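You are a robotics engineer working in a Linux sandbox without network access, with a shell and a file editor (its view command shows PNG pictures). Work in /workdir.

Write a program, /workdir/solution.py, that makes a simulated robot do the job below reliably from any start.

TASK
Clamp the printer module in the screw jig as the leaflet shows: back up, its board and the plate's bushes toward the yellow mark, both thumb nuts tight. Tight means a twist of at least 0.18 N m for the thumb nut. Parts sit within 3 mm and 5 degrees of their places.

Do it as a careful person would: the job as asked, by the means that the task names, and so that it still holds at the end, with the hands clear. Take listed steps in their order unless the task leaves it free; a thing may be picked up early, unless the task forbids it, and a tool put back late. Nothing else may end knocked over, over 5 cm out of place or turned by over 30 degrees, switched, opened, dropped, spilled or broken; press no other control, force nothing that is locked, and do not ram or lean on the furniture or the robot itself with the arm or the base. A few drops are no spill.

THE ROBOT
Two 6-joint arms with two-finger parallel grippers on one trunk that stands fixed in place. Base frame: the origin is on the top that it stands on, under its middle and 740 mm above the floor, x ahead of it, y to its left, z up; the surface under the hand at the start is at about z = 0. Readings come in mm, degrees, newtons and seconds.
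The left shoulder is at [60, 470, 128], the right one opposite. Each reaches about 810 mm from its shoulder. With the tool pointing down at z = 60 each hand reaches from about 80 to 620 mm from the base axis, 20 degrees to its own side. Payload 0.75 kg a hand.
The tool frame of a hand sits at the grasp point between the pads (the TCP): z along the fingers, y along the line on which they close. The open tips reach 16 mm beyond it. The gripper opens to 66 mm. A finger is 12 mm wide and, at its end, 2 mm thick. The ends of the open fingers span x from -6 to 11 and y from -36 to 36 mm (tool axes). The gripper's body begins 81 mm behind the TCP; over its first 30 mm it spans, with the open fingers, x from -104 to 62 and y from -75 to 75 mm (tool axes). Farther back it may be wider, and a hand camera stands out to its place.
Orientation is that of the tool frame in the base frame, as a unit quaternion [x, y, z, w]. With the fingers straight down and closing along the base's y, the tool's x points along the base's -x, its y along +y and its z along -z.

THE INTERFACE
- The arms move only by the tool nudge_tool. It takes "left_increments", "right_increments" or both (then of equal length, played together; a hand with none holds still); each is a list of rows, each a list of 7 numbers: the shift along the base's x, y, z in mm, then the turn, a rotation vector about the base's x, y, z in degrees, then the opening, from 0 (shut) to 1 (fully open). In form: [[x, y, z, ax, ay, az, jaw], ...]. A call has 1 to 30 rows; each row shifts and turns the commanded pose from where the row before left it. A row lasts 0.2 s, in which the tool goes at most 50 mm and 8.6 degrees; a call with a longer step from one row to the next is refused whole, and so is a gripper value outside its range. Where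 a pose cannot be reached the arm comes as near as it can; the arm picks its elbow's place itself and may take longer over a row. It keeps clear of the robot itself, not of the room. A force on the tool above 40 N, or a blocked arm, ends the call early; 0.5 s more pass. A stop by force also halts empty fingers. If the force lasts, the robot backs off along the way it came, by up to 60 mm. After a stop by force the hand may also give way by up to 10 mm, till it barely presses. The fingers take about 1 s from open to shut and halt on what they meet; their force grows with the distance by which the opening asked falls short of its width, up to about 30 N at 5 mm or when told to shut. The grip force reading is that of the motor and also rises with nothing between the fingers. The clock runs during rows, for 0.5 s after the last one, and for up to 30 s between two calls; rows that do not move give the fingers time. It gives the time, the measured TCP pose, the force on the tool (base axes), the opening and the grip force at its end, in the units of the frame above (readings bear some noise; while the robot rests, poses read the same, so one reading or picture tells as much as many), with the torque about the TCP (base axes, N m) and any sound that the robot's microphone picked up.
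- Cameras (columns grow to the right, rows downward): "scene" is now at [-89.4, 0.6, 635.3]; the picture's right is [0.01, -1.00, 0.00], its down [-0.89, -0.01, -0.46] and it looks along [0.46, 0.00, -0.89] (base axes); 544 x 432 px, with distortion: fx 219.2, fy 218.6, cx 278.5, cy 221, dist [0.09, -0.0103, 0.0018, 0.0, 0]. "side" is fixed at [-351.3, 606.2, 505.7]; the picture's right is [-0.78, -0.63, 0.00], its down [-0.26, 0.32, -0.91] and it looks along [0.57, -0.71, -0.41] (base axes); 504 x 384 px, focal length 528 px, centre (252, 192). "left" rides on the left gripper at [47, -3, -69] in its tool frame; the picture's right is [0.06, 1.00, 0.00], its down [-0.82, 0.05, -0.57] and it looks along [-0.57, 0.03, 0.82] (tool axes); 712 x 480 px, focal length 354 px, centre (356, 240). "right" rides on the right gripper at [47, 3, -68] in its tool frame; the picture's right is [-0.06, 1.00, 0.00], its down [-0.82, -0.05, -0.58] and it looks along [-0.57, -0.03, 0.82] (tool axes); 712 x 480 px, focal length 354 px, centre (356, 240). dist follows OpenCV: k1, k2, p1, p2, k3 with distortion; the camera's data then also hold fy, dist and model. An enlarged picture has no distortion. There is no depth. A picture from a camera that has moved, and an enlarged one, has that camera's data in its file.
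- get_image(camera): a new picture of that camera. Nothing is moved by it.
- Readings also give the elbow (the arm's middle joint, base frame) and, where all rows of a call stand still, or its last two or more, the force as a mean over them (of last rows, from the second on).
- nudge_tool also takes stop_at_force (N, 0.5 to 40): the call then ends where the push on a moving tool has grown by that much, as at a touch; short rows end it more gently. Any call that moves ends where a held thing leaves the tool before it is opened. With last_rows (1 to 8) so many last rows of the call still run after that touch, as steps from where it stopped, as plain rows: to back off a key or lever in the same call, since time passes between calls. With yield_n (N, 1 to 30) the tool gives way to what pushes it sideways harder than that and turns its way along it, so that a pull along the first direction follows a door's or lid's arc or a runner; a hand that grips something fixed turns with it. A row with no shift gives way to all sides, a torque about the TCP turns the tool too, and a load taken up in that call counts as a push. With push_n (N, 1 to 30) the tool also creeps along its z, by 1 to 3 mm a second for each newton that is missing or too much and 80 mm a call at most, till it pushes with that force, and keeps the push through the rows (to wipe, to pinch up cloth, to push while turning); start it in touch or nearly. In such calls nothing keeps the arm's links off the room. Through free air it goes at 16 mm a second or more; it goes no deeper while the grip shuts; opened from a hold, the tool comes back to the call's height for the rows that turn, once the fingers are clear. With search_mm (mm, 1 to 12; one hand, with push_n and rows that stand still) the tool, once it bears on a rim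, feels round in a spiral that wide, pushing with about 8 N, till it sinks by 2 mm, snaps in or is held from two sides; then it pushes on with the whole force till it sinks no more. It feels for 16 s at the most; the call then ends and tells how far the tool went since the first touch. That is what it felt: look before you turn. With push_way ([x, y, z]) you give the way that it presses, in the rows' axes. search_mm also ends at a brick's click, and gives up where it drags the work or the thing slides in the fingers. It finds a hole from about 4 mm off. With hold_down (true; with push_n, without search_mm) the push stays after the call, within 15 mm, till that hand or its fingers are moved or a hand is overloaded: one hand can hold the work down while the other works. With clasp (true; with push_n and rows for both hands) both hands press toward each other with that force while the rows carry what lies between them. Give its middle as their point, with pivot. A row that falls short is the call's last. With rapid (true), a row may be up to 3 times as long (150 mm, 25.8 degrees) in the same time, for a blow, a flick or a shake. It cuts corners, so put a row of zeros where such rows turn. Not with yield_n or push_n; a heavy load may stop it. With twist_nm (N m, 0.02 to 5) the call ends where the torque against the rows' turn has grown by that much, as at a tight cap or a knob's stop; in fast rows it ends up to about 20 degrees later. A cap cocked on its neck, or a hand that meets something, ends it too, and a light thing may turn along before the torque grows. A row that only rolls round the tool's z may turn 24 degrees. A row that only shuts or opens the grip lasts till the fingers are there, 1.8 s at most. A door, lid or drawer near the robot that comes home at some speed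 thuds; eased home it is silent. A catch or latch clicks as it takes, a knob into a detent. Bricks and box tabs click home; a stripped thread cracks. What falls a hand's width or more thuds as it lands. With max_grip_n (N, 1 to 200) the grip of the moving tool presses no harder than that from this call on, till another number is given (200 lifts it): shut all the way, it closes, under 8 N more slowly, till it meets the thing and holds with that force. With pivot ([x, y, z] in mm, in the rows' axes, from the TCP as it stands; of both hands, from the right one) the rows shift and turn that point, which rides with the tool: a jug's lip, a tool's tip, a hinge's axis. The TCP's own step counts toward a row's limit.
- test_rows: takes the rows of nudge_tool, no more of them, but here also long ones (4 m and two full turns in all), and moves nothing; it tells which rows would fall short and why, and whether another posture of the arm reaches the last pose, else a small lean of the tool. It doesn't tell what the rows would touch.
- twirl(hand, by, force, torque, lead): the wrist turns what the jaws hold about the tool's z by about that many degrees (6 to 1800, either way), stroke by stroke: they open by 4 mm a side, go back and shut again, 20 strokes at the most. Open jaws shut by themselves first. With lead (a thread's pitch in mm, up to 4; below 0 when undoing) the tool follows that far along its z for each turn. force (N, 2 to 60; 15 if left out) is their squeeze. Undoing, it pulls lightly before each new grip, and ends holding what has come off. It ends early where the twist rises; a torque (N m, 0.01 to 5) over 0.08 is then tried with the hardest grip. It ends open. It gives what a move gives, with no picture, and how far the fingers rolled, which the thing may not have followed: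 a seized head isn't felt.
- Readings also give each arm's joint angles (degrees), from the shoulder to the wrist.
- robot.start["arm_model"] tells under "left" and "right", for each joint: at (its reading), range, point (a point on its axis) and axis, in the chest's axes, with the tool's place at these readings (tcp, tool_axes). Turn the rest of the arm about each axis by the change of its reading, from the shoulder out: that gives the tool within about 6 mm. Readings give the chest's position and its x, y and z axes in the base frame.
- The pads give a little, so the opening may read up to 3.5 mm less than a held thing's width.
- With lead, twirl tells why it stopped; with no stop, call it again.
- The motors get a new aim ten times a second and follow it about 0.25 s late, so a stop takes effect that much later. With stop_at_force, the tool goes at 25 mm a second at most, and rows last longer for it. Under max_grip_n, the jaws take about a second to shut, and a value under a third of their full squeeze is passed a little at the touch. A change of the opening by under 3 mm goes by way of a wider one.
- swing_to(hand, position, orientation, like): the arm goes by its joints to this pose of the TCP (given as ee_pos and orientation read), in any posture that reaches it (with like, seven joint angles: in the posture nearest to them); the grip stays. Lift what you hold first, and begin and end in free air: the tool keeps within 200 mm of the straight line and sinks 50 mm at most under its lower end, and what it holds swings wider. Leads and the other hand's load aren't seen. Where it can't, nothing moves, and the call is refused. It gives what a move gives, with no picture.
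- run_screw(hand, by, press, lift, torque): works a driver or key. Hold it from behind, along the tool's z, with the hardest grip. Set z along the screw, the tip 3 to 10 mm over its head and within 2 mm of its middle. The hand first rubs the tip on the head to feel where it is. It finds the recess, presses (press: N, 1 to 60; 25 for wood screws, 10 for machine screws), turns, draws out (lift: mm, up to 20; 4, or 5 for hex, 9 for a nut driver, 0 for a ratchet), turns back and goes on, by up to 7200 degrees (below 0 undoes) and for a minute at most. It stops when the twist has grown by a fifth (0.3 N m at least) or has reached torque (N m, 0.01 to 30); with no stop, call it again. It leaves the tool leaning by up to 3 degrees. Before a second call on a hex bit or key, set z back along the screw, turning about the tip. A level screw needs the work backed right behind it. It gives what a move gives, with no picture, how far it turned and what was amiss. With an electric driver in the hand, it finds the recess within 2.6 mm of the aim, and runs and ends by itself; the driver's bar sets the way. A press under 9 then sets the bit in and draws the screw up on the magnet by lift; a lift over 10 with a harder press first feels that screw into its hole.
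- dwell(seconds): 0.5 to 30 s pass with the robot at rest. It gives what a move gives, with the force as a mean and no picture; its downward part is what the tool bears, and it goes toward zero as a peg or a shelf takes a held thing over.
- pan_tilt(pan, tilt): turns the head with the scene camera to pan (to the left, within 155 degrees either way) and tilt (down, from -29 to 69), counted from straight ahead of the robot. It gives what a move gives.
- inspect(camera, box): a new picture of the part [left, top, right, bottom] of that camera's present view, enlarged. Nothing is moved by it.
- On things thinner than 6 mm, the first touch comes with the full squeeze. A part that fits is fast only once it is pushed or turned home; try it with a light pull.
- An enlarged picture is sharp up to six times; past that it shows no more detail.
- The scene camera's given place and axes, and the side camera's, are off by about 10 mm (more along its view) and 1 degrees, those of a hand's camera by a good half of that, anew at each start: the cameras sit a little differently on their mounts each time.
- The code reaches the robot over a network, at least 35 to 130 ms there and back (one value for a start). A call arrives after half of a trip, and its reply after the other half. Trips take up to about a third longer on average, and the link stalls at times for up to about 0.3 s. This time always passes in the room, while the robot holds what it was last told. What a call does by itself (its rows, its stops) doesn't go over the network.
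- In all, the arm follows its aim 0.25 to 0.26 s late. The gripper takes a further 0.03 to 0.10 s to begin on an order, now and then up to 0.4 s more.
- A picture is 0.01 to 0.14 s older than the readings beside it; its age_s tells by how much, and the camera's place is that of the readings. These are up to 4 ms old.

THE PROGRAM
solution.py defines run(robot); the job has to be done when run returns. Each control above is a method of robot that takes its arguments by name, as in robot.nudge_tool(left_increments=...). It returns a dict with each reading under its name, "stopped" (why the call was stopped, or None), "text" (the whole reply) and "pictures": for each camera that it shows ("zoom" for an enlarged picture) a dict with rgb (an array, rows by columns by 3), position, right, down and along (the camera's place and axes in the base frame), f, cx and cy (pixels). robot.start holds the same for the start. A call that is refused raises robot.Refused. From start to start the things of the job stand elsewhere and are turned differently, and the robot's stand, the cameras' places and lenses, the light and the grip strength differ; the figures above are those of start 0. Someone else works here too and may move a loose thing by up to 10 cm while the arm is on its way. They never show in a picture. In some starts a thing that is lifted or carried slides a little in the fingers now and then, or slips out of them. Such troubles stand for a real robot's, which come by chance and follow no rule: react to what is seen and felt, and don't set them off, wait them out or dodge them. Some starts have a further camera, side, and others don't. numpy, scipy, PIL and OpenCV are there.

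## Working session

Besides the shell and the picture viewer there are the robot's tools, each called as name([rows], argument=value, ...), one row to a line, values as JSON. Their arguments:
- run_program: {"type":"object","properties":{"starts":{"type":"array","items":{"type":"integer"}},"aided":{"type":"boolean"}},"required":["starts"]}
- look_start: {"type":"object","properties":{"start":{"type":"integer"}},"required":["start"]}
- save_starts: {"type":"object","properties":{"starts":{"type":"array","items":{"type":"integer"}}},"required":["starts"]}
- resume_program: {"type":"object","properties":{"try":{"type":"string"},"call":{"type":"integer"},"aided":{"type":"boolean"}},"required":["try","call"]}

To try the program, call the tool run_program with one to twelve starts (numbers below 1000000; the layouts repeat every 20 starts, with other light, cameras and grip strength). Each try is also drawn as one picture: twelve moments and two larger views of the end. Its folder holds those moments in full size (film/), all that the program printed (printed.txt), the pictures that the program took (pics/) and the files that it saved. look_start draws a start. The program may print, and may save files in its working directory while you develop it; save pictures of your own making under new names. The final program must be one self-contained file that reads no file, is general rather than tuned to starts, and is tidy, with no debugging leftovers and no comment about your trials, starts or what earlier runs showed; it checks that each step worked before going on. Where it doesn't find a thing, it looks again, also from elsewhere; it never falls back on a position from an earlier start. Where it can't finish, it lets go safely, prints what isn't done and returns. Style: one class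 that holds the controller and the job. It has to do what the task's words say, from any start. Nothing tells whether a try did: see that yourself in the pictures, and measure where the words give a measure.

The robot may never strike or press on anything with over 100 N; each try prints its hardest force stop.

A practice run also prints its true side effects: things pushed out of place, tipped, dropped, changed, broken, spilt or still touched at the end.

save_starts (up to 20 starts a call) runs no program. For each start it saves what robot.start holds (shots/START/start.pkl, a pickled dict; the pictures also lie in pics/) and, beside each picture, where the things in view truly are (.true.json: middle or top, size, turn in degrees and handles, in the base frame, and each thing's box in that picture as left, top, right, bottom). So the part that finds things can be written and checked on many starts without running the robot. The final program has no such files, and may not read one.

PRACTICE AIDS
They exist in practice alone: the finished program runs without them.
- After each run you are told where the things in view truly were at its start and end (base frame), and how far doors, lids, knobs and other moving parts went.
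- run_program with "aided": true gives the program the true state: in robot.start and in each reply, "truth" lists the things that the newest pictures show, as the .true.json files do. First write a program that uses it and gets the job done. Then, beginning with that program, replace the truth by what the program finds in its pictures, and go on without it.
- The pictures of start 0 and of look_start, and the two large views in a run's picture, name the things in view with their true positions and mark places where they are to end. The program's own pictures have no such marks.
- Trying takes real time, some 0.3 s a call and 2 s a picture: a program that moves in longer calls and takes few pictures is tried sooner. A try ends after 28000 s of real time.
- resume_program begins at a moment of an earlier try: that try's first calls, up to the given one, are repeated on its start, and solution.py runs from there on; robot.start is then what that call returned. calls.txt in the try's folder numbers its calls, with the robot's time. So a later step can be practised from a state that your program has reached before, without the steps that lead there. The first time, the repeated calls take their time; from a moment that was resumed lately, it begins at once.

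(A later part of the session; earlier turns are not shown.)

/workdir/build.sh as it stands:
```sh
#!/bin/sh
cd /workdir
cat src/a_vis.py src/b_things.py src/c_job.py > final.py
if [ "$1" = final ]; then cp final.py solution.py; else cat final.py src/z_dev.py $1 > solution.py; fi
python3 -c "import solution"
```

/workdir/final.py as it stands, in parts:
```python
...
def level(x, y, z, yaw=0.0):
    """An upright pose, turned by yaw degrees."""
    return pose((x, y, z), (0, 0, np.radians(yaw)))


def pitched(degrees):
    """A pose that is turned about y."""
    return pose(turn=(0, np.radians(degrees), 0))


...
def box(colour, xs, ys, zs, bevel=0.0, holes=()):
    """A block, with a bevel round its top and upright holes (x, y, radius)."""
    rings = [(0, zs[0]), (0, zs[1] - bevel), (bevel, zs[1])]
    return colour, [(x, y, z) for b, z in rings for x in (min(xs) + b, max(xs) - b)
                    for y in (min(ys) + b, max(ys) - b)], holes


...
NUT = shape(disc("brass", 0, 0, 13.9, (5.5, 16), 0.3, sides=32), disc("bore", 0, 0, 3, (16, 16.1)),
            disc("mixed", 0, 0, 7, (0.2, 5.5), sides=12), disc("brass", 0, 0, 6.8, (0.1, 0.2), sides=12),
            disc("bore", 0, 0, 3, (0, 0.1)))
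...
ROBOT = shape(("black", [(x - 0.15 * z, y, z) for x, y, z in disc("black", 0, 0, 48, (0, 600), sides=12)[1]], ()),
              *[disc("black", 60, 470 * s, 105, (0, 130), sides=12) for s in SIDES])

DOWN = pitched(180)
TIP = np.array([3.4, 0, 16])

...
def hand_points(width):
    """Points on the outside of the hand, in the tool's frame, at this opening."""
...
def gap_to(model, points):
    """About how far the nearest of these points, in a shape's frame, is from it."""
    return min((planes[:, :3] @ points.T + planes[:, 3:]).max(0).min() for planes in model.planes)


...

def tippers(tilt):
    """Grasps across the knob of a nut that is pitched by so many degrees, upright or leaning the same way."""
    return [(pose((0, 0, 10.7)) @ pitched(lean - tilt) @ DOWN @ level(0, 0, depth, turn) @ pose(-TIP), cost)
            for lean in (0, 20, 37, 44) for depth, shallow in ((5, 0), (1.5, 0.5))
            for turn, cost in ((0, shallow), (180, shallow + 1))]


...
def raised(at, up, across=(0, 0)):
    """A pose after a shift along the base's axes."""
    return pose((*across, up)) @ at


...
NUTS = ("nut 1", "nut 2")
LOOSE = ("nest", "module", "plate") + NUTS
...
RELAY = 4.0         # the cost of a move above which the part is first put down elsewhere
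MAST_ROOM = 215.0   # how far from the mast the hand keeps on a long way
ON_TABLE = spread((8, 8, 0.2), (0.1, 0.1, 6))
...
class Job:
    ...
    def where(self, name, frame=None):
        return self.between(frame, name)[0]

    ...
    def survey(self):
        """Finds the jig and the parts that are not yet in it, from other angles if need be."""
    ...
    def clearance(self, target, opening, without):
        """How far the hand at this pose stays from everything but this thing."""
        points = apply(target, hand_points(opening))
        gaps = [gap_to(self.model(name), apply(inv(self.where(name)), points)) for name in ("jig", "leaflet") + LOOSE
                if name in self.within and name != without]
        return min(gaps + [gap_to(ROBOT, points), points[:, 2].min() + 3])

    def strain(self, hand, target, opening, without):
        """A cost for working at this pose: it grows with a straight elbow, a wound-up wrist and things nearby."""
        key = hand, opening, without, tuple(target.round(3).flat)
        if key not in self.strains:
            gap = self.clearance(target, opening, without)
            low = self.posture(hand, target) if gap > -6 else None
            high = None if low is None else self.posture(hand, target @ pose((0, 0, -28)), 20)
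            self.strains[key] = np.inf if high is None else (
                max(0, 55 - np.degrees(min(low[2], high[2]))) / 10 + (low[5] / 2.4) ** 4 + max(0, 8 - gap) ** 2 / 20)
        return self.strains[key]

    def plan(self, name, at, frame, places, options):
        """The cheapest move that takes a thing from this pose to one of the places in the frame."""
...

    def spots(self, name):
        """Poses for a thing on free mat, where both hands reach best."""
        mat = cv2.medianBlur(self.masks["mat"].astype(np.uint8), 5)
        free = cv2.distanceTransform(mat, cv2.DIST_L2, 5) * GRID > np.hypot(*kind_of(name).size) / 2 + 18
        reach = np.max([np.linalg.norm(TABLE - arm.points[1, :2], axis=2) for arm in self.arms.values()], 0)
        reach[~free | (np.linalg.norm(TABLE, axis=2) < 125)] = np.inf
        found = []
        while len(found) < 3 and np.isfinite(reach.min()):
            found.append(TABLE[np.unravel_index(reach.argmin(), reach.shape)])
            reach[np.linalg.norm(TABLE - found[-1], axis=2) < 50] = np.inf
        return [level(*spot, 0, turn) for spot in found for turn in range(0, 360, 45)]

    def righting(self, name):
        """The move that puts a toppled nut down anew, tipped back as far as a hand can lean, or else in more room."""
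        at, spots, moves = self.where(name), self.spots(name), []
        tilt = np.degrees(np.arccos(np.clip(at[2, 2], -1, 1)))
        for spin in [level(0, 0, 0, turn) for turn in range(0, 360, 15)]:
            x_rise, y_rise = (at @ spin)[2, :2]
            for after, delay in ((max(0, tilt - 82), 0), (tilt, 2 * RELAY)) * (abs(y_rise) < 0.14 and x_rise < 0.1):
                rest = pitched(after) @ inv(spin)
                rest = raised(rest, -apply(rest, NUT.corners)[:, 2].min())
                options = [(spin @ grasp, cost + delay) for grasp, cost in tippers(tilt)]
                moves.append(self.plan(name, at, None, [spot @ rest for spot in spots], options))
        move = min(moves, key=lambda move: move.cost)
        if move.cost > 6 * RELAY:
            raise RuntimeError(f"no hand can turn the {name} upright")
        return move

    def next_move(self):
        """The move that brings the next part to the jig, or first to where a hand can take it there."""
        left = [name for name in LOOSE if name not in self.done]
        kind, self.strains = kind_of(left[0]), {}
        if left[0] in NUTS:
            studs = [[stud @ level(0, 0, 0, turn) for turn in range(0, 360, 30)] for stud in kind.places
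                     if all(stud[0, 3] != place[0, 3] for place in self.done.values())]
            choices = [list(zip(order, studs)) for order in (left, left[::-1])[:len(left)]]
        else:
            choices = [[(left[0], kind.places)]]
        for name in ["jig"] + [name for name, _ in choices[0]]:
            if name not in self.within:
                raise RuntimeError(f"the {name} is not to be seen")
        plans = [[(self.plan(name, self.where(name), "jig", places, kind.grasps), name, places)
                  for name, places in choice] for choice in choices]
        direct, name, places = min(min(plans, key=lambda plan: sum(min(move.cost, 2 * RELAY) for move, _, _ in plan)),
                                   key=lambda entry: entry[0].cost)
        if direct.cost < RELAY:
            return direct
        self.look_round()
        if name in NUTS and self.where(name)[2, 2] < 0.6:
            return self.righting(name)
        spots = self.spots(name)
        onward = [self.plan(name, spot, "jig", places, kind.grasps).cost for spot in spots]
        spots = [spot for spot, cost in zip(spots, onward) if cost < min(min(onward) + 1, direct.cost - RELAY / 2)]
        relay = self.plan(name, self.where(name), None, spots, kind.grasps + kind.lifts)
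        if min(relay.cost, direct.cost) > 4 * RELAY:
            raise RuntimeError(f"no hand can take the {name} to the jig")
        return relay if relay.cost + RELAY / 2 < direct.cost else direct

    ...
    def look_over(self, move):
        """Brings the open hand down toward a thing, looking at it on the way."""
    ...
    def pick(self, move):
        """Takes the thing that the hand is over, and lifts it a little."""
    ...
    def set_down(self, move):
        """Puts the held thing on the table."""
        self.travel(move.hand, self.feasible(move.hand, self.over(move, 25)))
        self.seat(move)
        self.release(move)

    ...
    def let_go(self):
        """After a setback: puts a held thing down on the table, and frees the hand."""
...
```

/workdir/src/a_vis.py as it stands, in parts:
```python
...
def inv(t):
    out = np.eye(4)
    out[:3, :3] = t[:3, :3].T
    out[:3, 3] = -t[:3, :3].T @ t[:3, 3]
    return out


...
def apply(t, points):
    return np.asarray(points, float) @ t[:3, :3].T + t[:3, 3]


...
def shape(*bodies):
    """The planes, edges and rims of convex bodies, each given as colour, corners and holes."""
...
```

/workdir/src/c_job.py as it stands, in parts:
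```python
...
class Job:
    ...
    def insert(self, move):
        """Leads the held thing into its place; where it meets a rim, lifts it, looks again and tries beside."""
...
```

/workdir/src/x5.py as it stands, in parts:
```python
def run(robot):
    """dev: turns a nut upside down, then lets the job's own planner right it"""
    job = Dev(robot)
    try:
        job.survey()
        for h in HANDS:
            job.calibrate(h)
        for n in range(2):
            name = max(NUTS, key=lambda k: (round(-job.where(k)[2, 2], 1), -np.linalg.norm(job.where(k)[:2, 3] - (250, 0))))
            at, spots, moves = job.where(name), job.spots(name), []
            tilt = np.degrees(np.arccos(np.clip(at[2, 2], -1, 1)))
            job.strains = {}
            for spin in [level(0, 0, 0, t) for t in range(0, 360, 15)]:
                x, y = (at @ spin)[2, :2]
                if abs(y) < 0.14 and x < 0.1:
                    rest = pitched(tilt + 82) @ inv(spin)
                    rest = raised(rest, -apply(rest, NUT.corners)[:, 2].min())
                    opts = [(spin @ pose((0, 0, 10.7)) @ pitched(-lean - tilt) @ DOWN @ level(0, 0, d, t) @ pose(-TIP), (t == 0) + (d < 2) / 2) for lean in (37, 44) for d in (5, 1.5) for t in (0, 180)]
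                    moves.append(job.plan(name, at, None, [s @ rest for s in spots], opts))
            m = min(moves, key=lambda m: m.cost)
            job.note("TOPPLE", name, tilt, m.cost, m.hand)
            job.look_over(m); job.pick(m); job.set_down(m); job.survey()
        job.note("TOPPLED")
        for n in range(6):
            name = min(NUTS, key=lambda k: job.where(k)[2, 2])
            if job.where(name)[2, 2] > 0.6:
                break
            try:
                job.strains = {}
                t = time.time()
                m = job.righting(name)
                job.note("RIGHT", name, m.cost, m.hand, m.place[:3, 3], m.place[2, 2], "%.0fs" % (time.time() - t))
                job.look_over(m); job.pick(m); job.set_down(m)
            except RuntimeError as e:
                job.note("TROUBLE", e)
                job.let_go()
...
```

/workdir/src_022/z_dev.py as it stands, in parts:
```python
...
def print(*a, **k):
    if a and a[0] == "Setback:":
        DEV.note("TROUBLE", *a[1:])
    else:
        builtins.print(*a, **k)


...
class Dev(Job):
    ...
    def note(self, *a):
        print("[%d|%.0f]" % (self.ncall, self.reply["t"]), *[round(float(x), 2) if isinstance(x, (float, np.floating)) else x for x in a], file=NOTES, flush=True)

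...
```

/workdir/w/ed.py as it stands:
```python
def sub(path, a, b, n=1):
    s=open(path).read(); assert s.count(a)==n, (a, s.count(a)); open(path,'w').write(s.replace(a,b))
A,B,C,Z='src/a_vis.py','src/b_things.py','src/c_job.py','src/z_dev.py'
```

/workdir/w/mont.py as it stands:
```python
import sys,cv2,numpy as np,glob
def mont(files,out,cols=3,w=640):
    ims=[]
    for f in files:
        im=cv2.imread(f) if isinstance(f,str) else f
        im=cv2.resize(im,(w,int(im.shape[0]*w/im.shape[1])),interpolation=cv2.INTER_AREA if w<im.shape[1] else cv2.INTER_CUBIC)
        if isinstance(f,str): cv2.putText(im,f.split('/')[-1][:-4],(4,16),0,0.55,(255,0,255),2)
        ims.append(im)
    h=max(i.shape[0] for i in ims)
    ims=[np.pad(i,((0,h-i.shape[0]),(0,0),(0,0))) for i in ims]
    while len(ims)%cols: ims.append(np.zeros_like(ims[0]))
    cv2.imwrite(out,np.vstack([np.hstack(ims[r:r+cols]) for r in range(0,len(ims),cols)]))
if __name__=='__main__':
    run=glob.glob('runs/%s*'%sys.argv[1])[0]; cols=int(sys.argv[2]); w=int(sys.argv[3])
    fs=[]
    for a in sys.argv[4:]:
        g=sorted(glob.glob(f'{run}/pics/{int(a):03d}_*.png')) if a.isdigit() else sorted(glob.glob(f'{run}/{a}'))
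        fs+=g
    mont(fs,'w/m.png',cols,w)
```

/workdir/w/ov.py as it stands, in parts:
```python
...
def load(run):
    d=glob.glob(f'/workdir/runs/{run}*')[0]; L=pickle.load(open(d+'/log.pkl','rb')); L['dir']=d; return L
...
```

```bash
cd /workdir && for s in 105 119; do echo == $s; grep -E "TOPPLE|FIND nut|see nut|grip|STOPPED" runs/023_start$s/notes.txt | cut -c1-200 | tail -26; done
```

```text
== 105
[11|9] FIND nut 1 True [ 314.44 -146.88   -0.  ] tilt 0 2 [(0.95, 11), (0.72, 11)] 2.3s true [('nut', [444.0, 44.0, 8.0], -86.0, 0), ('nut', [322.0, -151.0, 8.0], -79.0, 0)]
[13|9] FIND nut 2 True [435.72  47.96  -0.  ] tilt 0 4 [(0.95, 13), (0.92, 12), (0.77, 13)] 3.3s true [('nut', [444.0, 44.0, 8.0], -86.0, 0), ('nut', [322.0, -151.0, 8.0], -79.0, 0)]
[14|20] grip left 20 -> 19.5 0.1
[16|22] grip left 66 -> 66.2 0.0
[18|24] grip right 20 -> 20.6 0.0
[20|26] grip right 66 -> 66.2 0.1
[21|26] TOPPLE nut 1 0.0 0.41 right
[24|50]   see nut 1 r sup 0.85 n 42 sur 0.69 [ 11.06 -10.37  -4.56  -0.91  -0.41  -1.53] 
[26|52]   see nut 1 r sup 0.93 n 61 sur 0.8 [-0.72  1.54  0.53 -0.26 -0.53  0.9 ] 
[28|53]   see nut 1 r sup 0.95 n 84 sur 0.28 [-0.08  0.21 -0.2  -0.17 -0.2   0.24] 
[32|59] grip right 0 -> 26.9 33.2
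[34|61]   see nut 1 r sup 0.81 n 94 sur 0.33 [ 0.22 -0.18  0.15  0.39  0.23  0.45] 
[46|82] grip right 48 -> 48.1 0.0
[56|93] FIND nut 1 True [436.34  47.91  -0.  ] tilt 0 2 [(0.98, 56), (0.77, 56)] 2.7s true [('nut', [444.0, 44.0, 8.0], -86.0, 0), ('nut', [136.0, -1.0, 14.0], -2.0, 90)]
[61|93] FIND nut 2 True [129.54  10.9   14.65] tilt 89 69 [(1.0, 60), (1.0, 60), (1.0, 60)] 94.1s true [('nut', [444.0, 44.0, 8.0], -86.0, 0), ('nut', [136.0, -1.0, 14.0], -2.0, 90)]
[61|93] TOPPLE nut 2 88.89 1.92 left
[64|139]   see nut 2 l sup 0.98 n 43 sur 0.5 [-5.55 -4.45  2.22 -0.39  0.21  1.11] 
[66|141]   see nut 2 l sup 0.93 n 56 sur 0.68 [ 0.2  -0.91  1.18 -0.56  0.24 -1.13] 
[68|144]   see nut 2 l sup 0.92 n 72 sur 0.71 [ 1.08 -0.3   0.46 -0.43  0.13  0.34] 
[72|150] grip left 0 -> 26.7 33.1
[74|151]   see nut 2 l sup 0.99 n 83 sur 0.91 [ 0.48 -0.58 -0.41 -1.14 -0.66  0.43] 
[96|191] grip left 48 -> 48.0 0.0
[107|204] FIND nut 1 True [436.54  47.69  -0.  ] tilt 0 2 [(0.98, 107), (0.76, 107)] 2.0s true [('nut', [444.0, 44.0, 8.0], -86.0, 0), ('nut', [137.0, -48.0, 8.0], 133.0, 180)]
[109|204] FIND nut 2 True [130.9  -45.69  16.1 ] tilt 180 4 [(1.0, 108), (0.96, 109), (0.77, 109)] 3.3s true [('nut', [444.0, 44.0, 8.0], -86.0, 0), ('nut', [137.0, -48.0, 8.0], 133.0, 180)]
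[109|204] TOPPLED
== 119
[9|4] FIND nut 1 True [304.37 -29.43  -0.  ] tilt 0 2 [(0.93, 9), (0.76, 9)] 2.2s true [('nut', [250.0, -248.0, 8.0], -54.0, 0), ('nut', [316.0, -22.0, 8.0], 148.0, 0)]
[11|4] FIND nut 2 True [ 237.84 -255.45   -0.  ] tilt 0 4 [(0.95, 11), (0.94, 10), (0.74, 11)] 3.9s true [('nut', [250.0, -248.0, 8.0], -54.0, 0), ('nut', [316.0, -22.0, 8.0], 148.0, 0)]
[12|17] grip left 20 -> 19.7 0.1
[14|19] grip left 66 -> 66.2 0.0
[16|20] grip right 20 -> 20.4 0.1
[18|22] grip right 66 -> 65.8 0.1
[19|22] TOPPLE nut 1 0.0 0.51 right
[23|52]   see nut 1 r sup 0.94 n 46 sur 0.92 [  2.38  -3.42 -19.42  -1.09   0.68  -0.34] 
[25|54]   see nut 1 r sup 0.94 n 73 sur 2.02 [ 5.48 -2.45  4.39  3.29  2.54 -3.42] 
[27|56]   see nut 1 r sup 0.84 n 91 sur 0.51 [-0.34 -0.31  0.34  0.14  0.02  0.11] 
[31|62] grip right 0 -> 26.8 22.9
[33|64]   see nut 1 r sup 0.73 n 111 sur 0.58 [0.49 0.25 0.68 0.06 0.64 0.21] 
[44|83] grip right 48 -> 47.7 0.0
[54|93] FIND nut 1 True [ 237.96 -255.85   -0.  ] tilt 0 2 [(0.97, 54), (0.74, 54)] 2.8s true [('nut', [250.0, -248.0, 8.0], -54.0, 0), ('nut', [144.0, 9.0, 14.0], -71.0, 151)]
[59|93] FIND nut 2 True [138.29  -4.76  -0.71] tilt 35 40 [(1.0, 55), (1.0, 55), (0.95, 55)] 60.1s true [('nut', [250.0, -248.0, 8.0], -54.0, 0), ('nut', [144.0, 9.0, 14.0], -71.0, 151)]
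[59|93] TOPPLE nut 2 34.76 1.83 right
[62|139]   see nut 2 r sup 0.74 n 43 sur 1.61 [-6.41  9.89  8.57  2.08  0.17  0.94] 
[64|141]   see nut 2 r sup 0.65 n 56 sur 1.05 [ 0.57 -1.74 -0.36  1.13 -1.01  0.63] 
[69|147]   see nut 2 r sup 0.6 n 78 sur 1.46 [ 1.48 -1.74 -0.02  0.94 -1.55  0.08] 
[76|157] grip right 0 -> 26.8 22.8
[78|158]   see nut 2 r sup 0.51 n 89 sur 0.62 [ 0.42  0.28  0.04  0.74 -1.2  -0.29] BAD
[78|158]   see nut 2 r sup 0.51 n 89 sur 0.62 [ 0.42  0.28  0.04  0.74 -1.2  -0.29] BAD
```

```bash
cd /workdir && ls runs/023_start114/film | head -20; python3 - <<'E'
import cv2,glob,numpy as np
ims=[]
for s in (157,114,100):
    f=sorted(glob.glob(f'runs/023_start{s}/film/*.png'))
    print(f[-3:])
    im=cv2.imread(f'runs/023_start{s}/film.png'); print(im.shape)
    h=im.shape[0]; ims.append(cv2.resize(im[int(h*0.55):],None,fx=1500/im.shape[1],fy=1500/im.shape[1],interpolation=cv2.INTER_AREA))
cv2.imwrite('w/m.png',np.vstack(ims))
E
```

```text
00_0s.png
01_5s.png
02_9s.png
03_9s.png
04_15s.png
05_20s.png
06_27s.png
07_47s.png
08_53s.png
09_53s.png
10_58s.png
11_61s.png
['runs/023_start157/film/09_48s.png', 'runs/023_start157/film/10_55s.png', 'runs/023_start157/film/11_55s.png']
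(1000, 1280, 3)
['runs/023_start114/film/09_53s.png', 'runs/023_start114/film/10_58s.png', 'runs/023_start114/film/11_61s.png']
(1000, 1280, 3)
['runs/023_start100/film/09_109s.png', 'runs/023_start100/film/10_145s.png', 'runs/023_start100/film/11_153s.png']
(1000, 1280, 3)
```

View /workdir/w/m.png

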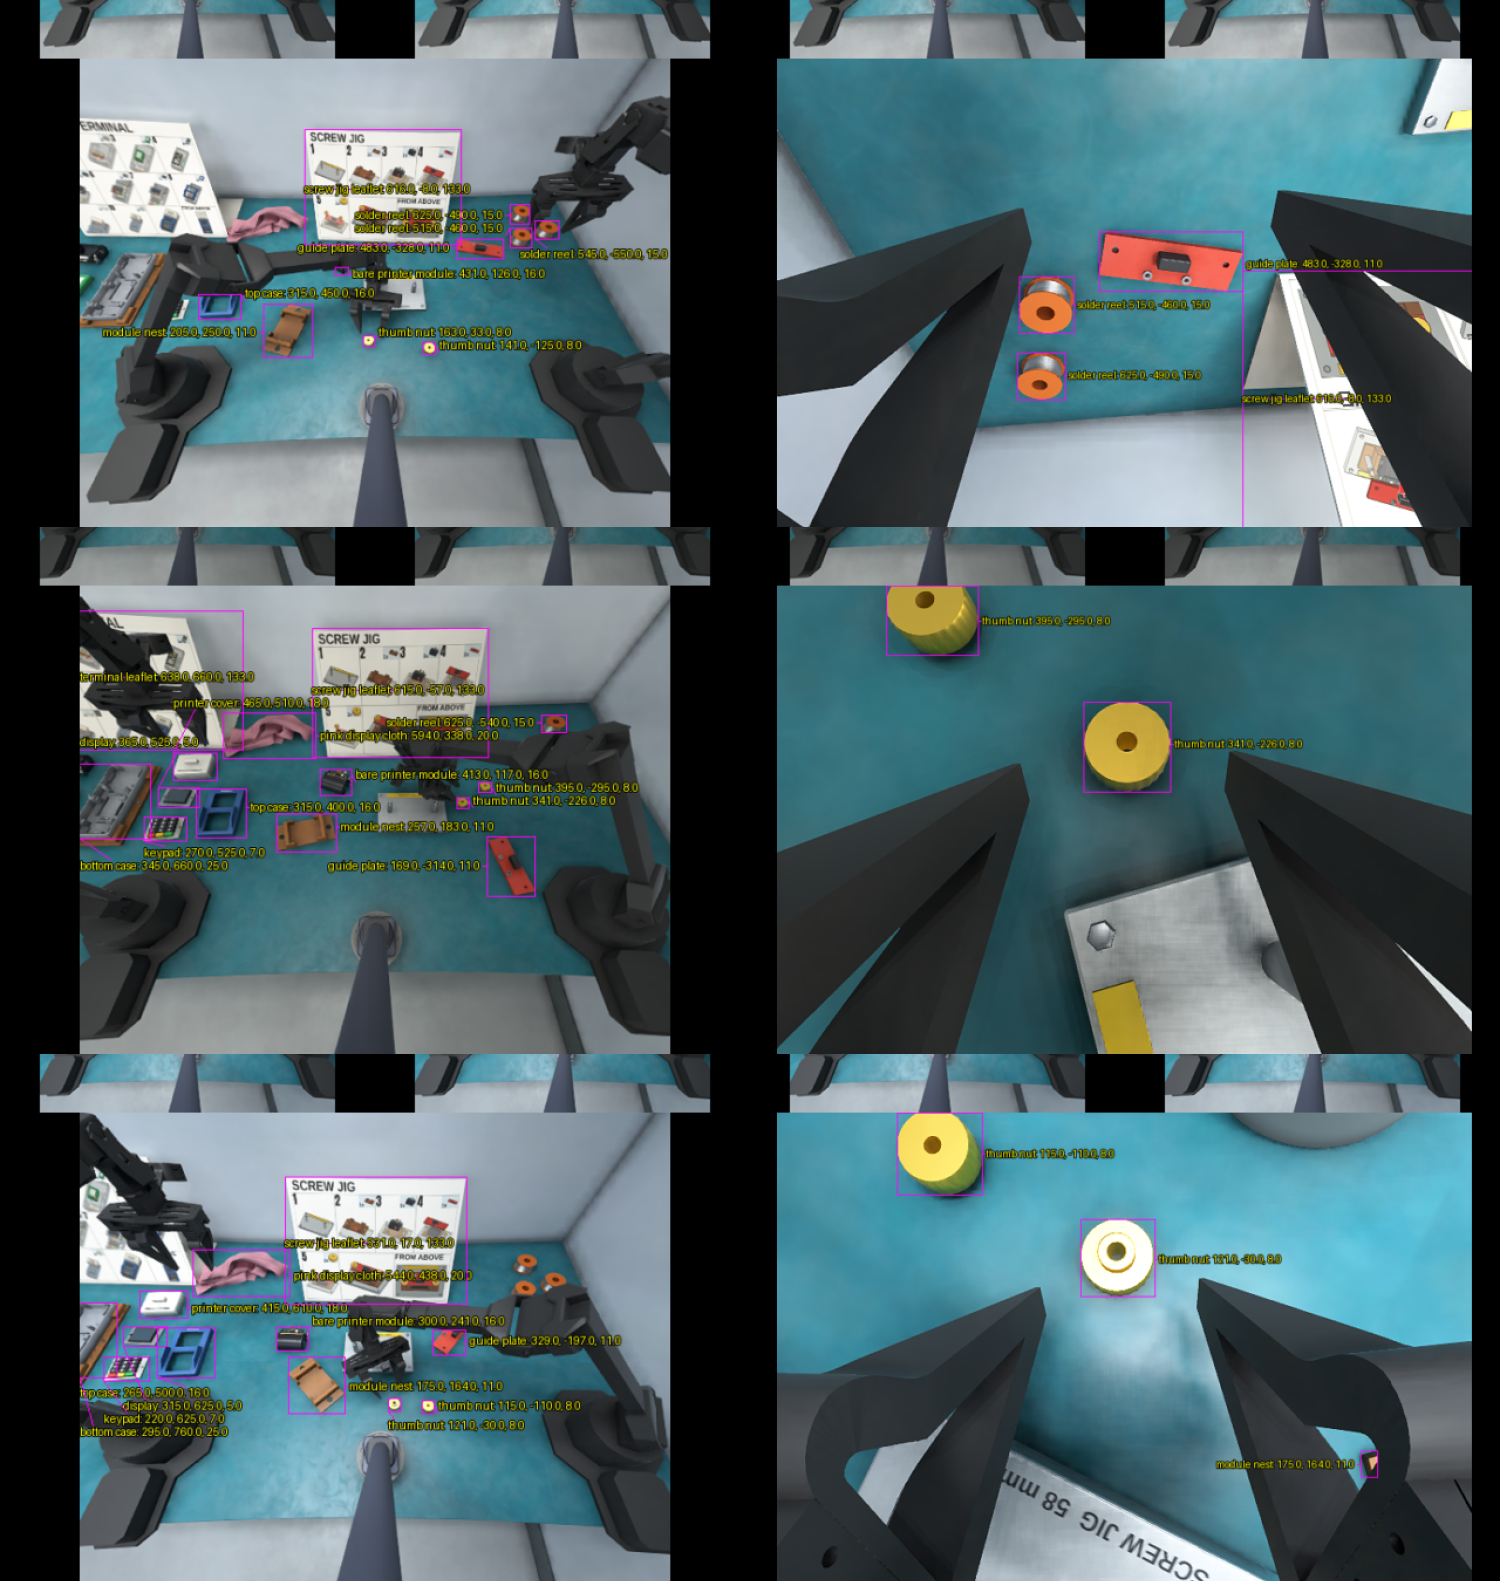

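```bash
cd /workdir && python3 - <<'E'
import sys; sys.path.insert(0,'w')
from ov import *
np.set_printoptions(precision=0,suppress=True)
for run,n,h in (('023_start114',31,'right'),('023_start100',72,'right'),('023_start157',28,'left')):
    L=load(run); f=[f for f in L['fits'] if f['n']==n][0]; fr=f['frames']; T=S.inv(fr[h])
    print(run,'studs in tool',S.apply(T@fr['jig'],[(58,0,62),(-58,0,62)]).tolist().__repr__()[:0],S.apply(T@fr['jig'],[(58,0,62),(-58,0,62)]),'tool z',(S.inv(fr[None])@fr[h])[:3,2]*100,'tcp',(S.inv(fr[None])@fr[h])[:3,3])
L=load('023_start103')
for e in L['log']:
    if 'q' in e and 30<e['n']<44: print(e['n'],np.degrees(e['q']))
L=load('023_start105')
for e in L['log']:
    if 'q' in e and 72<e['n']<97: print(e['n'],np.degrees(e['q']),np.degrees(e['aim']-e['q']))
import pickle; s=pickle.load(open('shots/100/start.pkl','rb')); print(s['arm_model']['left']['range'])
E
python3 w/ov.py 023_start119 3 500 55:"nut 2" 64:nut 78:nut
```

```text
023_start114 studs in tool  [[ -22.   45.  -29.]
 [-106.   73. -105.]] tool z [-16. -65. -74.] tcp [ 352. -183.   55.]
023_start100 studs in tool  [[ -59.  -88.  -62.]
 [-106.   13.  -96.]] tool z [-51. -29. -81.] tcp [158. -11.  47.]
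023_start157 studs in tool  [[ -85.  -84. -126.]
 [ -64.   28. -103.]] tool z [-68.  19. -70.] tcp [176.  27.  35.]
31 [ 71.  53.  53. -40.  74. -84.]
32 [ 71.  53.  53. -39.  74. -84.]
33 [ 71.  53.  53. -39.  73. -84.]
34 [ 71.  52.  52. -39.  76. -86.]
36 [ 71.  51.  51. -38.  78. -87.]
37 [ 71.  48.  45. -37.  84. -93.]
39 [ 79.   4. 123.  66.   8. -77.]
40 [  83.   12.  126. -174.    8.  166.]
42 [ 83.  12. 126.   4.  -7. -13.]
43 [ 86.  12. 127.  40. -11. -46.]
73 [ 76.  14. 117.  39.  18. 128.] [ 0. -2. -1. -1.  0.  1.]
75 [ 76.  11. 116.  33.  21. 135.] [ 0. -2. -1. -0.  0.  0.]
76 [ 76.   6. 113.  24.  28. 144.] [ 0. -2. -1. -1.  0.  1.]
79 [ 68.  23.  92.  49.  57. -94.] [-0. -0. -1.  0.  0. -0.]
80 [  68.   30.   96.   56.   50. -105.] [ 0. -1.  0. -0.  0.  0.]
81 [  68.   30.   96.   55.   50. -104.] [ 0. -3. -0.  0.  0.  0.]
82 [  68.   29.   96.   55.   50. -104.] [ 0. -3. -0.  1.  0. -0.]
83 [  68.   30.   96.   57.   50. -106.] [-0. -0. -0.  0. -0.  0.]
84 [  68.   31.   96.   57.   49. -107.] [-0. -0.  0.  1. -0. -0.]
85 [  68.   32.   96.   58.   49. -108.] [ 0. -0. -0.  0. -0.  0.]
86 [  68.   31.   97.   58.   49. -108.] [-0. -2. -1.  0.  0.  0.]
87 [  68.   31.   96.   58.   49. -109.] [ 0. -3. -0.  0. -0.  0.]
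88 [  68.   30.   96.   58.   49. -109.] [-0. -3. -1. -0.  0.  0.]
89 [  68.   30.   96.   58.   49. -109.] [ 0. -3. -0.  0.  0.  0.]
90 [  68.   30.   96.   58.   49. -109.] [-0. -3. -0.  0.  0. -0.]
91 [  68.   29.   96.   58.   49. -109.] [ 0. -3. -0. -0.  0.  0.]
92 [  68.   29.   96.   58.   49. -109.] [ 0. -3. -0.  0.  0.  0.]
93 [  68.   28.   96.   58.   49. -109.] [-0. -2. -1.  0.  0.  0.]
94 [  68.   28.   97.   58.   49. -110.] [ 0. -2. -1.  0.  0.  0.]
95 [  68.   28.   96.   58.   49. -110.] [ 0. -1. -0.  0. -0.  1.]
96 [  68.   28.   96.   58.   49. -110.] [ 0. -1. -0. -0. -0.  1.]
[[-175.0, 175.0], [-104.0, 70.0], [0.0, 0.0], [2.0, 178.0], [-175.0, 175.0], [-105.0, 126.0], [-175.0, 175.0]]
```

View /workdir/w/m.png

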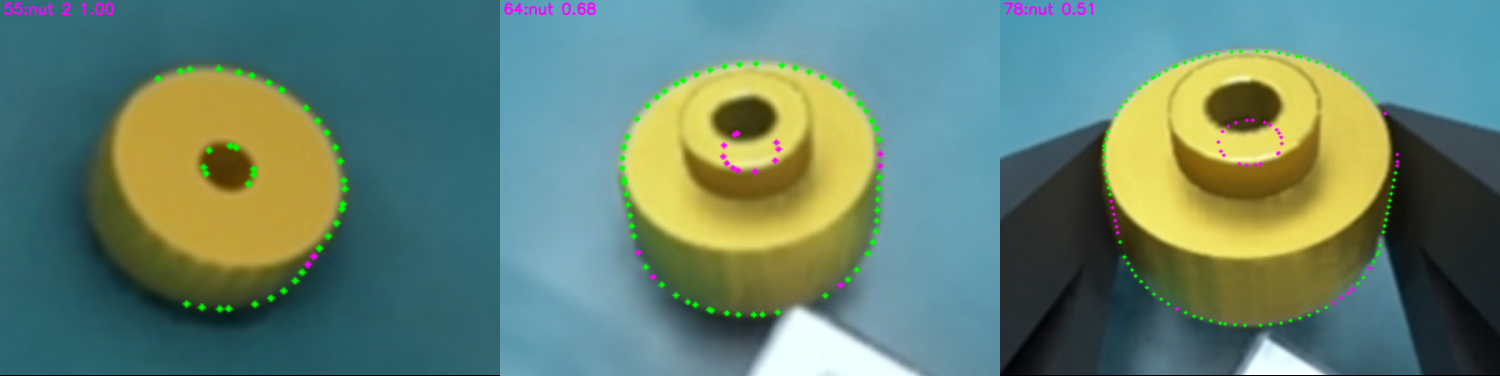

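```bash
cd /workdir && python3 - <<'E'
import sys; sys.path.insert(0,'w')
from ed import *
sub(B,'''DOWN = pitched(180)
''','''HAND = shape(box("black", (-25, 25), (-60, 60), (-81, -40)), box("black", (20, 62), (-20, 20), (-81, -55)),
             box("black", (-30, 30), (-75, 75), (-240, -81)), box("black", (-104, 62), (-40, 40), (-240, -81)))

DOWN = pitched(180)
''')
sub(B,'''def tippers(tilt):''','''def lying(attitude):
    """The pose of a nut that touches the table in this attitude."""
    return raised(attitude, -apply(attitude, NUT.corners)[:, 2].min())


def tippers(tilt):''')
sub(C,'''        points = apply(target, hand_points(opening))
        gaps = [gap_to(self.model(name), apply(inv(self.where(name)), points)) for name in ("jig", "leaflet") + LOOSE
                if name in self.within and name != without]
        return min(gaps + [gap_to(ROBOT, points), points[:, 2].min() + 3])
''','''        points, gaps = apply(target, hand_points(opening)), []
        for name in ("jig", "leaflet") + LOOSE:
            if name in self.within and name != without:
                model, at = self.model(name), self.where(name)
                gaps += [gap_to(model, apply(inv(at), points)), gap_to(HAND, apply(inv(target) @ at, model.corners))]
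        return min(gaps + [gap_to(ROBOT, points), points[:, 2].min() + 3])
''')
sub(C,'''it grows with a straight elbow, a wound-up wrist and things nearby."""''','''it grows with a straight elbow or wrist, a wound-up hand and things near."""''')
sub(C,'''            self.strains[key] = np.inf if high is None else (
                max(0, 55 - np.degrees(min(low[2], high[2]))) / 10 + (low[5] / 2.4) ** 4 + max(0, 8 - gap) ** 2 / 20)
''','''            self.strains[key] = np.inf if high is None or low[4] < np.radians(22) else (
                (max(0, 55 - np.degrees(min(low[2], high[2]))) + max(0, 40 - np.degrees(low[4]))) / 10
                + (low[5] / 2.4) ** 4 + max(0, 8 - gap) ** 2 / 20)
''')
sub(C,'''    def spots(self, name):''','''    def spots(self, name, count=3, apart=50):''')
sub(C,'while len(found) < 3 and','while len(found) < count and')
sub(C,'found[-1], axis=2) < 50]','found[-1], axis=2) < apart]')
s=open(C).read()
i,j=s.index('    def righting('),s.index('    def next_move(')
s=s[:i]+'''    def righting(self, name):
        """The move that puts a toppled nut down anew, tipped back as far as a hand can lean, or else in more room."""
        at, spots, moves = self.where(name), self.spots(name, 6, 100), []
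        tilt = np.degrees(np.arccos(np.clip(at[2, 2], -1, 1)))
        on_rim, tipped = lying(pitched(90)), lying(pitched(90 - TIPPING))
        onward = [self.plan(name, spot @ on_rim, None, [spot @ tipped], tippers(90)).cost for spot in spots]
        spots = [spot for spot, cost in zip(spots, onward) if cost <= min(onward) + RELAY]
        for spin in [level(0, 0, 0, turn) for turn in range(0, 360, 15)]:
            x_rise, y_rise = (at @ spin)[2, :2]
            if x_rise < 0.1 and abs(y_rise) < 0.14:
                for after, delay in ((max(0, tilt - TIPPING), 0), (tilt, 2 * RELAY)):
                    places = [spot @ lying(pitched(after) @ inv(spin)) for spot in spots]
                    options = [(spin @ grasp, cost + delay) for grasp, cost in tippers(tilt)]
                    moves.append(self.plan(name, at, None, places, options))
        move = min(moves, key=lambda move: move.cost)
        if move.cost > 6 * RELAY:
            raise RuntimeError(f"no hand can turn the {name} upright")
        return move

'''+s[j:]
open(C,'w').write(s)
sub(C,'''MAST_ROOM = ''','''TIPPING = 82.0      # by how many degrees a hand can tip a toppled nut in one move
MAST_ROOM = ''')
sub('src/x5.py','job.spots(name), []','job.spots(name, 6, 100), []')
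sub('src/x5.py','''            job.look_over(m); job.pick(m); job.set_down(m); job.survey()
        job.note("TOPPLED")''','''            try:
                job.look_over(m); job.pick(m); job.set_down(m)
            except RuntimeError as e:
                job.note("TROUBLE", "toppling", e)
                job.let_go()
            job.survey()
        job.note("TOPPLED")''')
sub('src/x5.py','''        for n in range(2):
            name = max(NUTS, key=lambda k: (round(-job.where(k)[2, 2], 1), -np.linalg.norm(job.where(k)[:2, 3] - (250, 0))))
''','''        for n in range(3):
            name = max(NUTS, key=lambda k: (round(-job.where(k)[2, 2], 1), -np.linalg.norm(job.where(k)[:2, 3] - (250, 0))))
            if job.where(name)[2, 2] < -0.9:
                break
''')
sub('src/x5.py','''            job.look_over(m); job.pick(m); job.set_down(m)
            except RuntimeError as e:
                job.note("TROUBLE", "toppling"''','''            job.look_over(m); job.pick(m); job.set_down(m)
            except RuntimeError as e:
                job.note("TROUBLE", "toppling"''')
sub('src/x5.py','''            job.note("TOPPLE", name, tilt, m.cost, m.hand)
''','''            if m.cost > 12:
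                job.note("TROUBLE", "no toppling plan")
                break
            job.note("TOPPLE", name, tilt, m.cost, m.hand)
''')
E
./build.sh src/x5.py && awk 'length>120{print FILENAME": "FNR}' final.py
```

```text
(no output)
```

run_program(starts=[157,100,103,105,119,114], aided=true)

```text
start 157: the program ran to its end; ended at 325 s after 175 calls; force stops 3, the hardest at 47 N; side effects: none; picture: runs/024_start157/film.png
truly, at the start (base frame, mm): module nest middle [205.0, 250.0, 11.0], turned -18.0 degrees; bare printer module middle [431.0, 126.0, 16.0], turned 54.0 degrees; guide plate middle [483.0, -328.0, 11.0], turned -104.0 degrees; thumb nut middle [141.0, -125.0, 8.0], turned 167.0 degrees; thumb nut middle [163.0, 33.0, 8.0], turned 12.0 degrees; screw jig leaflet middle [616.0, -8.0, 133.0], turned -94.0 degrees; top case middle [315.0, 450.0, 16.0], turned -88.0 degrees; pink display cloth middle [594.0, 388.0, 20.0]
truly, at the end (base frame, mm): module nest middle [205.0, 250.0, 11.0], turned -18.0 degrees; bare printer module middle [431.0, 126.0, 16.0], turned 54.0 degrees; guide plate middle [483.0, -328.0, 11.0], turned -104.0 degrees; thumb nut middle [141.0, -125.0, 8.0], turned 167.0 degrees; thumb nut middle [174.0, 32.0, 8.0], turned 18.0 degrees; top case middle [315.0, 450.0, 16.0], turned -88.0 degrees; solder reel middle [515.0, -460.0, 15.0], turned 130.0 degrees; display middle [365.0, 575.0, 5.0], turned -93.0 degrees; printer cover middle [465.0, 560.0, 18.0], turned -86.0 degrees; keypad middle [270.0, 575.0, 7.0], turned -85.0 degrees; pink display cloth middle [594.0, 388.0, 20.0]; solder reel middle [545.0, -550.0, 15.0], turned 90.0 degrees; solder reel middle [625.0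, -490.0, 15.0], turned 170.0 degrees; bottom case middle [345.0, 710.0, 25.0], turned -90.0 degrees
end 0 [np.float64(0.9999999999777214), np.float64(0.9999999999920596)]
troubles ['toppling the left arm was stopped', 'toppling the left arm was stopped', 'toppling the left arm was stopped']

start 100: the program ran to its end; ended at 281 s after 170 calls; force stops 0; side effects: none; picture: runs/024_start100/film.png
truly, at the start (base frame, mm): module nest middle [175.0, 164.0, 11.0], turned -137.0 degrees; bare printer module middle [300.0, 241.0, 16.0], turned 87.0 degrees; guide plate middle [329.0, -197.0, 11.0], turned -39.0 degrees; thumb nut middle [115.0, -110.0, 8.0], turned 167.0 degrees; thumb nut middle [367.0, -42.0, 8.0], turned 12.0 degrees; screw jig leaflet middle [531.0, 17.0, 133.0], turned -91.0 degrees; solder reel middle [465.0, -410.0, 15.0], turned 130.0 degrees; pink display cloth middle [544.0, 438.0, 20.0]; top case middle [265.0, 500.0, 16.0], turned -88.0 degrees
truly, at the end (base frame, mm): module nest middle [175.0, 164.0, 11.0], turned -137.0 degrees; bare printer module middle [300.0, 241.0, 16.0], turned 87.0 degrees; guide plate middle [329.0, -197.0, 11.0], turned -39.0 degrees; thumb nut middle [115.0, -110.0, 8.0], turned 167.0 degrees; thumb nut middle [367.0, -45.0, 8.0], turned 13.0 degrees; solder reel middle [465.0, -410.0, 15.0], turned 130.0 degrees; top case middle [265.0, 500.0, 16.0], turned -88.0 degrees; pink display cloth middle [544.0, 438.0, 20.0]; solder reel middle [495.0, -500.0, 15.0], turned 90.0 degrees; printer cover middle [415.0, 610.0, 18.0], turned -86.0 degrees; solder reel middle [575.0, -440.0, 15.0], turned 170.0 degrees; display middle [315.0, 625.0, 5.0], turned -93.0 degrees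; keypad middle [220.0, 625.0, 7.0], turned -85.0 degrees; screw jig leaflet middle [531.0, 17.0, 133.0], turned -91.0 degrees
end 0 [np.float64(0.999999999942381), np.float64(0.9999999999663542)]
troubles ['toppling the left hand does not get where it has to go', 'toppling the left hand does not get where it has to go', 'toppling the left hand does not get where it has to go']

start 103: the program ran to its end; ended at 329 s after 173 calls; force stops 3, the hardest at 46 N; side effects: none; picture: runs/024_start103/film.png
truly, at the start (base frame, mm): module nest middle [124.0, 164.0, 11.0], turned 31.0 degrees; bare printer module middle [308.0, 234.0, 16.0], turned 98.0 degrees; guide plate middle [371.0, -293.0, 11.0], turned -91.0 degrees; thumb nut middle [367.0, -37.0, 8.0], turned 35.0 degrees; thumb nut middle [302.0, -234.0, 8.0], turned -59.0 degrees; screw jig leaflet middle [547.0, 16.0, 133.0], turned -94.0 degrees; solder reel middle [465.0, -410.0, 15.0], turned 130.0 degrees
truly, at the end (base frame, mm): module nest middle [124.0, 164.0, 11.0], turned 31.0 degrees; bare printer module middle [308.0, 234.0, 16.0], turned 98.0 degrees; guide plate middle [371.0, -293.0, 11.0], turned -91.0 degrees; thumb nut middle [371.0, -24.0, 8.0], turned 29.0 degrees; thumb nut middle [302.0, -234.0, 8.0], turned -59.0 degrees; solder reel middle [465.0, -410.0, 15.0], turned 130.0 degrees; top case middle [265.0, 500.0, 16.0], turned -88.0 degrees; solder reel middle [495.0, -500.0, 15.0], turned 90.0 degrees; pink display cloth middle [544.0, 438.0, 20.0]; solder reel middle [575.0, -440.0, 15.0], turned 170.0 degrees; printer cover middle [415.0, 610.0, 18.0], turned -86.0 degrees; display middle [315.0, 625.0, 5.0], turned -93.0 degrees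; keypad middle [220.0, 625.0, 7.0], turned -85.0 degrees; screw jig leaflet middle [547.0, 16.0, 133.0], turned -94.0 degrees
end 0 [np.float64(0.9999999998954006), np.float64(0.9999999998649077)]
troubles ['toppling the left arm was stopped', 'toppling the left arm was stopped', 'toppling the left arm was stopped']

start 105: the program ran to its end; ended at 316 s after 174 calls; force stops 3, the hardest at 50 N; side effects: none; picture: runs/024_start105/film.png
truly, at the start (base frame, mm): module nest middle [224.0, 147.0, 11.0], turned 37.0 degrees; bare printer module middle [437.0, 139.0, 16.0], turned 76.0 degrees; guide plate middle [419.0, -169.0, 11.0], turned 114.0 degrees; thumb nut middle [444.0, 44.0, 8.0], turned -86.0 degrees; thumb nut middle [322.0, -151.0, 8.0], turned -79.0 degrees; screw jig leaflet middle [617.0, 38.0, 133.0], turned -92.0 degrees; solder reel middle [515.0, -410.0, 15.0], turned 130.0 degrees; top case middle [315.0, 500.0, 16.0], turned -88.0 degrees
truly, at the end (base frame, mm): module nest middle [224.0, 147.0, 11.0], turned 37.0 degrees; bare printer module middle [437.0, 139.0, 16.0], turned 76.0 degrees; guide plate middle [419.0, -169.0, 11.0], turned 114.0 degrees; thumb nut middle [444.0, 44.0, 8.0], turned -86.0 degrees; thumb nut middle [335.0, -144.0, 8.0], turned -91.0 degrees; top case middle [315.0, 500.0, 16.0], turned -88.0 degrees; solder reel middle [515.0, -410.0, 15.0], turned 130.0 degrees; solder reel middle [545.0, -500.0, 15.0], turned 90.0 degrees; pink display cloth middle [594.0, 438.0, 20.0]; display middle [365.0, 625.0, 5.0], turned -93.0 degrees; printer cover middle [465.0, 610.0, 18.0], turned -86.0 degrees; keypad middle [270.0, 625.0, 7.0], turned -85.0 degrees; solder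 reel middle [625.0, -440.0, 15.0], turned 170.0 degrees
end 0 [np.float64(0.9999999999684746), np.float64(0.9999999999479254)]
troubles ['toppling the right arm was stopped', 'toppling the right arm was stopped', 'toppling the right arm was stopped']

start 119: the program ran to its end; ended at 232 s after 125 calls; force stops 0; side effects: none; picture: runs/024_start119/film.png
truly, at the start (base frame, mm): module nest middle [94.0, 181.0, 11.0], turned 125.0 degrees; bare printer module middle [243.0, 102.0, 16.0], turned 108.0 degrees; guide plate middle [275.0, -447.0, 11.0], turned 82.0 degrees; thumb nut middle [250.0, -248.0, 8.0], turned -54.0 degrees; thumb nut middle [316.0, -22.0, 8.0], turned 148.0 degrees; printer cover middle [365.0, 510.0, 18.0], turned -86.0 degrees; solder reel middle [415.0, -510.0, 15.0], turned 130.0 degrees; terminal leaflet middle [538.0, 660.0, 133.0], turned -90.0 degrees; pink display cloth middle [494.0, 338.0, 20.0]; display middle [265.0, 525.0, 5.0], turned -93.0 degrees; top case middle [215.0, 400.0, 16.0], turned -88.0 degrees; solder reel middle [525.0, -540.0, 15.0], turned 170.0 degrees; solder reel middle [445.0, -600.0, 15.0], turned 90.0 degrees; keypad middle [170.0, 525.0, 7.0], turned -85.0 degrees; bottom case middle [245.0, 660.0, 25.0], turned -90.0 degrees; screw jig leaflet middle [504.0, -60.0, 133.0], turned -92.0 degrees
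truly, at the end (base frame, mm): module nest middle [94.0, 181.0, 11.0], turned 125.0 degrees; bare printer module middle [243.0, 102.0, 16.0], turned 108.0 degrees; guide plate middle [275.0, -447.0, 11.0], turned 82.0 degrees; thumb nut middle [250.0, -248.0, 8.0], turned -54.0 degrees; thumb nut middle [-73.0, -94.0, 8.0], turned -162.0 degrees; top case middle [215.0, 400.0, 16.0], turned -88.0 degrees; printer cover middle [365.0, 510.0, 18.0], turned -86.0 degrees; pink display cloth middle [494.0, 338.0, 20.0]; solder reel middle [415.0, -510.0, 15.0], turned 130.0 degrees; display middle [265.0, 525.0, 5.0], turned -93.0 degrees; keypad middle [170.0, 525.0, 7.0], turned -85.0 degrees; solder reel middle [525.0, -540.0, 15.0], turned 170.0 degrees; solder reel middle [445.0, -600.0, 15.0], turned 90.0 degrees; screw jig leaflet middle [504.0, -60.0, 133.0], turned -92.0 degrees; bottom case middle [245.0, 660.0, 25.0], turned -90.0 degrees; terminal leaflet middle [538.0, 660.0, 133.0], turned -90.0 degrees
end 0 [np.float64(0.9999999998881091), np.float64(0.9999999999333167)]
troubles ['toppling the nut 1 is not where it was']

start 114: the program ran to its end; ended at 295 s after 172 calls; force stops 3, the hardest at 48 N; side effects: none; picture: runs/024_start114/film.png
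truly, at the start (base frame, mm): module nest middle [257.0, 183.0, 11.0], turned -76.0 degrees; bare printer module middle [413.0, 117.0, 16.0], turned 69.0 degrees; guide plate middle [169.0, -314.0, 11.0], turned 13.0 degrees; thumb nut middle [395.0, -295.0, 8.0], turned -55.0 degrees; thumb nut middle [341.0, -226.0, 8.0], turned 165.0 degrees; solder reel middle [515.0, -510.0, 15.0], turned 130.0 degrees; screw jig leaflet middle [615.0, -57.0, 133.0], turned -89.0 degrees; solder reel middle [545.0, -600.0, 15.0], turned 90.0 degrees; solder reel middle [625.0, -540.0, 15.0], turned 170.0 degrees; top case middle [315.0, 400.0, 16.0], turned -88.0 degrees
truly, at the end (base frame, mm): module nest middle [257.0, 183.0, 11.0], turned -76.0 degrees; bare printer module middle [413.0, 117.0, 16.0], turned 69.0 degrees; guide plate middle [169.0, -314.0, 11.0], turned 13.0 degrees; thumb nut middle [395.0, -295.0, 8.0], turned -55.0 degrees; thumb nut middle [355.0, -222.0, 8.0], turned 166.0 degrees; top case middle [315.0, 400.0, 16.0], turned -88.0 degrees; display middle [365.0, 525.0, 5.0], turned -93.0 degrees; keypad middle [270.0, 525.0, 7.0], turned -85.0 degrees; printer cover middle [465.0, 510.0, 18.0], turned -86.0 degrees; solder reel middle [515.0, -510.0, 15.0], turned 130.0 degrees; pink display cloth middle [594.0, 338.0, 20.0]; bottom case middle [345.0, 660.0, 25.0], turned -90.0 degrees; solder reel middle [545.0, -600.0, 15.0], turned 90.0 degrees; solder reel middle [625.0, -540.0, 15.0], turned 170.0 degrees; terminal leaflet middle [638.0, 660.0, 133.0], turned -90.0 degrees; screw jig leaflet middle [615.0, -57.0, 133.0], turned -89.0 degrees
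end 0 [np.float64(0.9999999996209449), np.float64(0.9999999996368366)]
troubles ['toppling the right arm was stopped', 'toppling the right arm was stopped', 'toppling the right arm was stopped']
```

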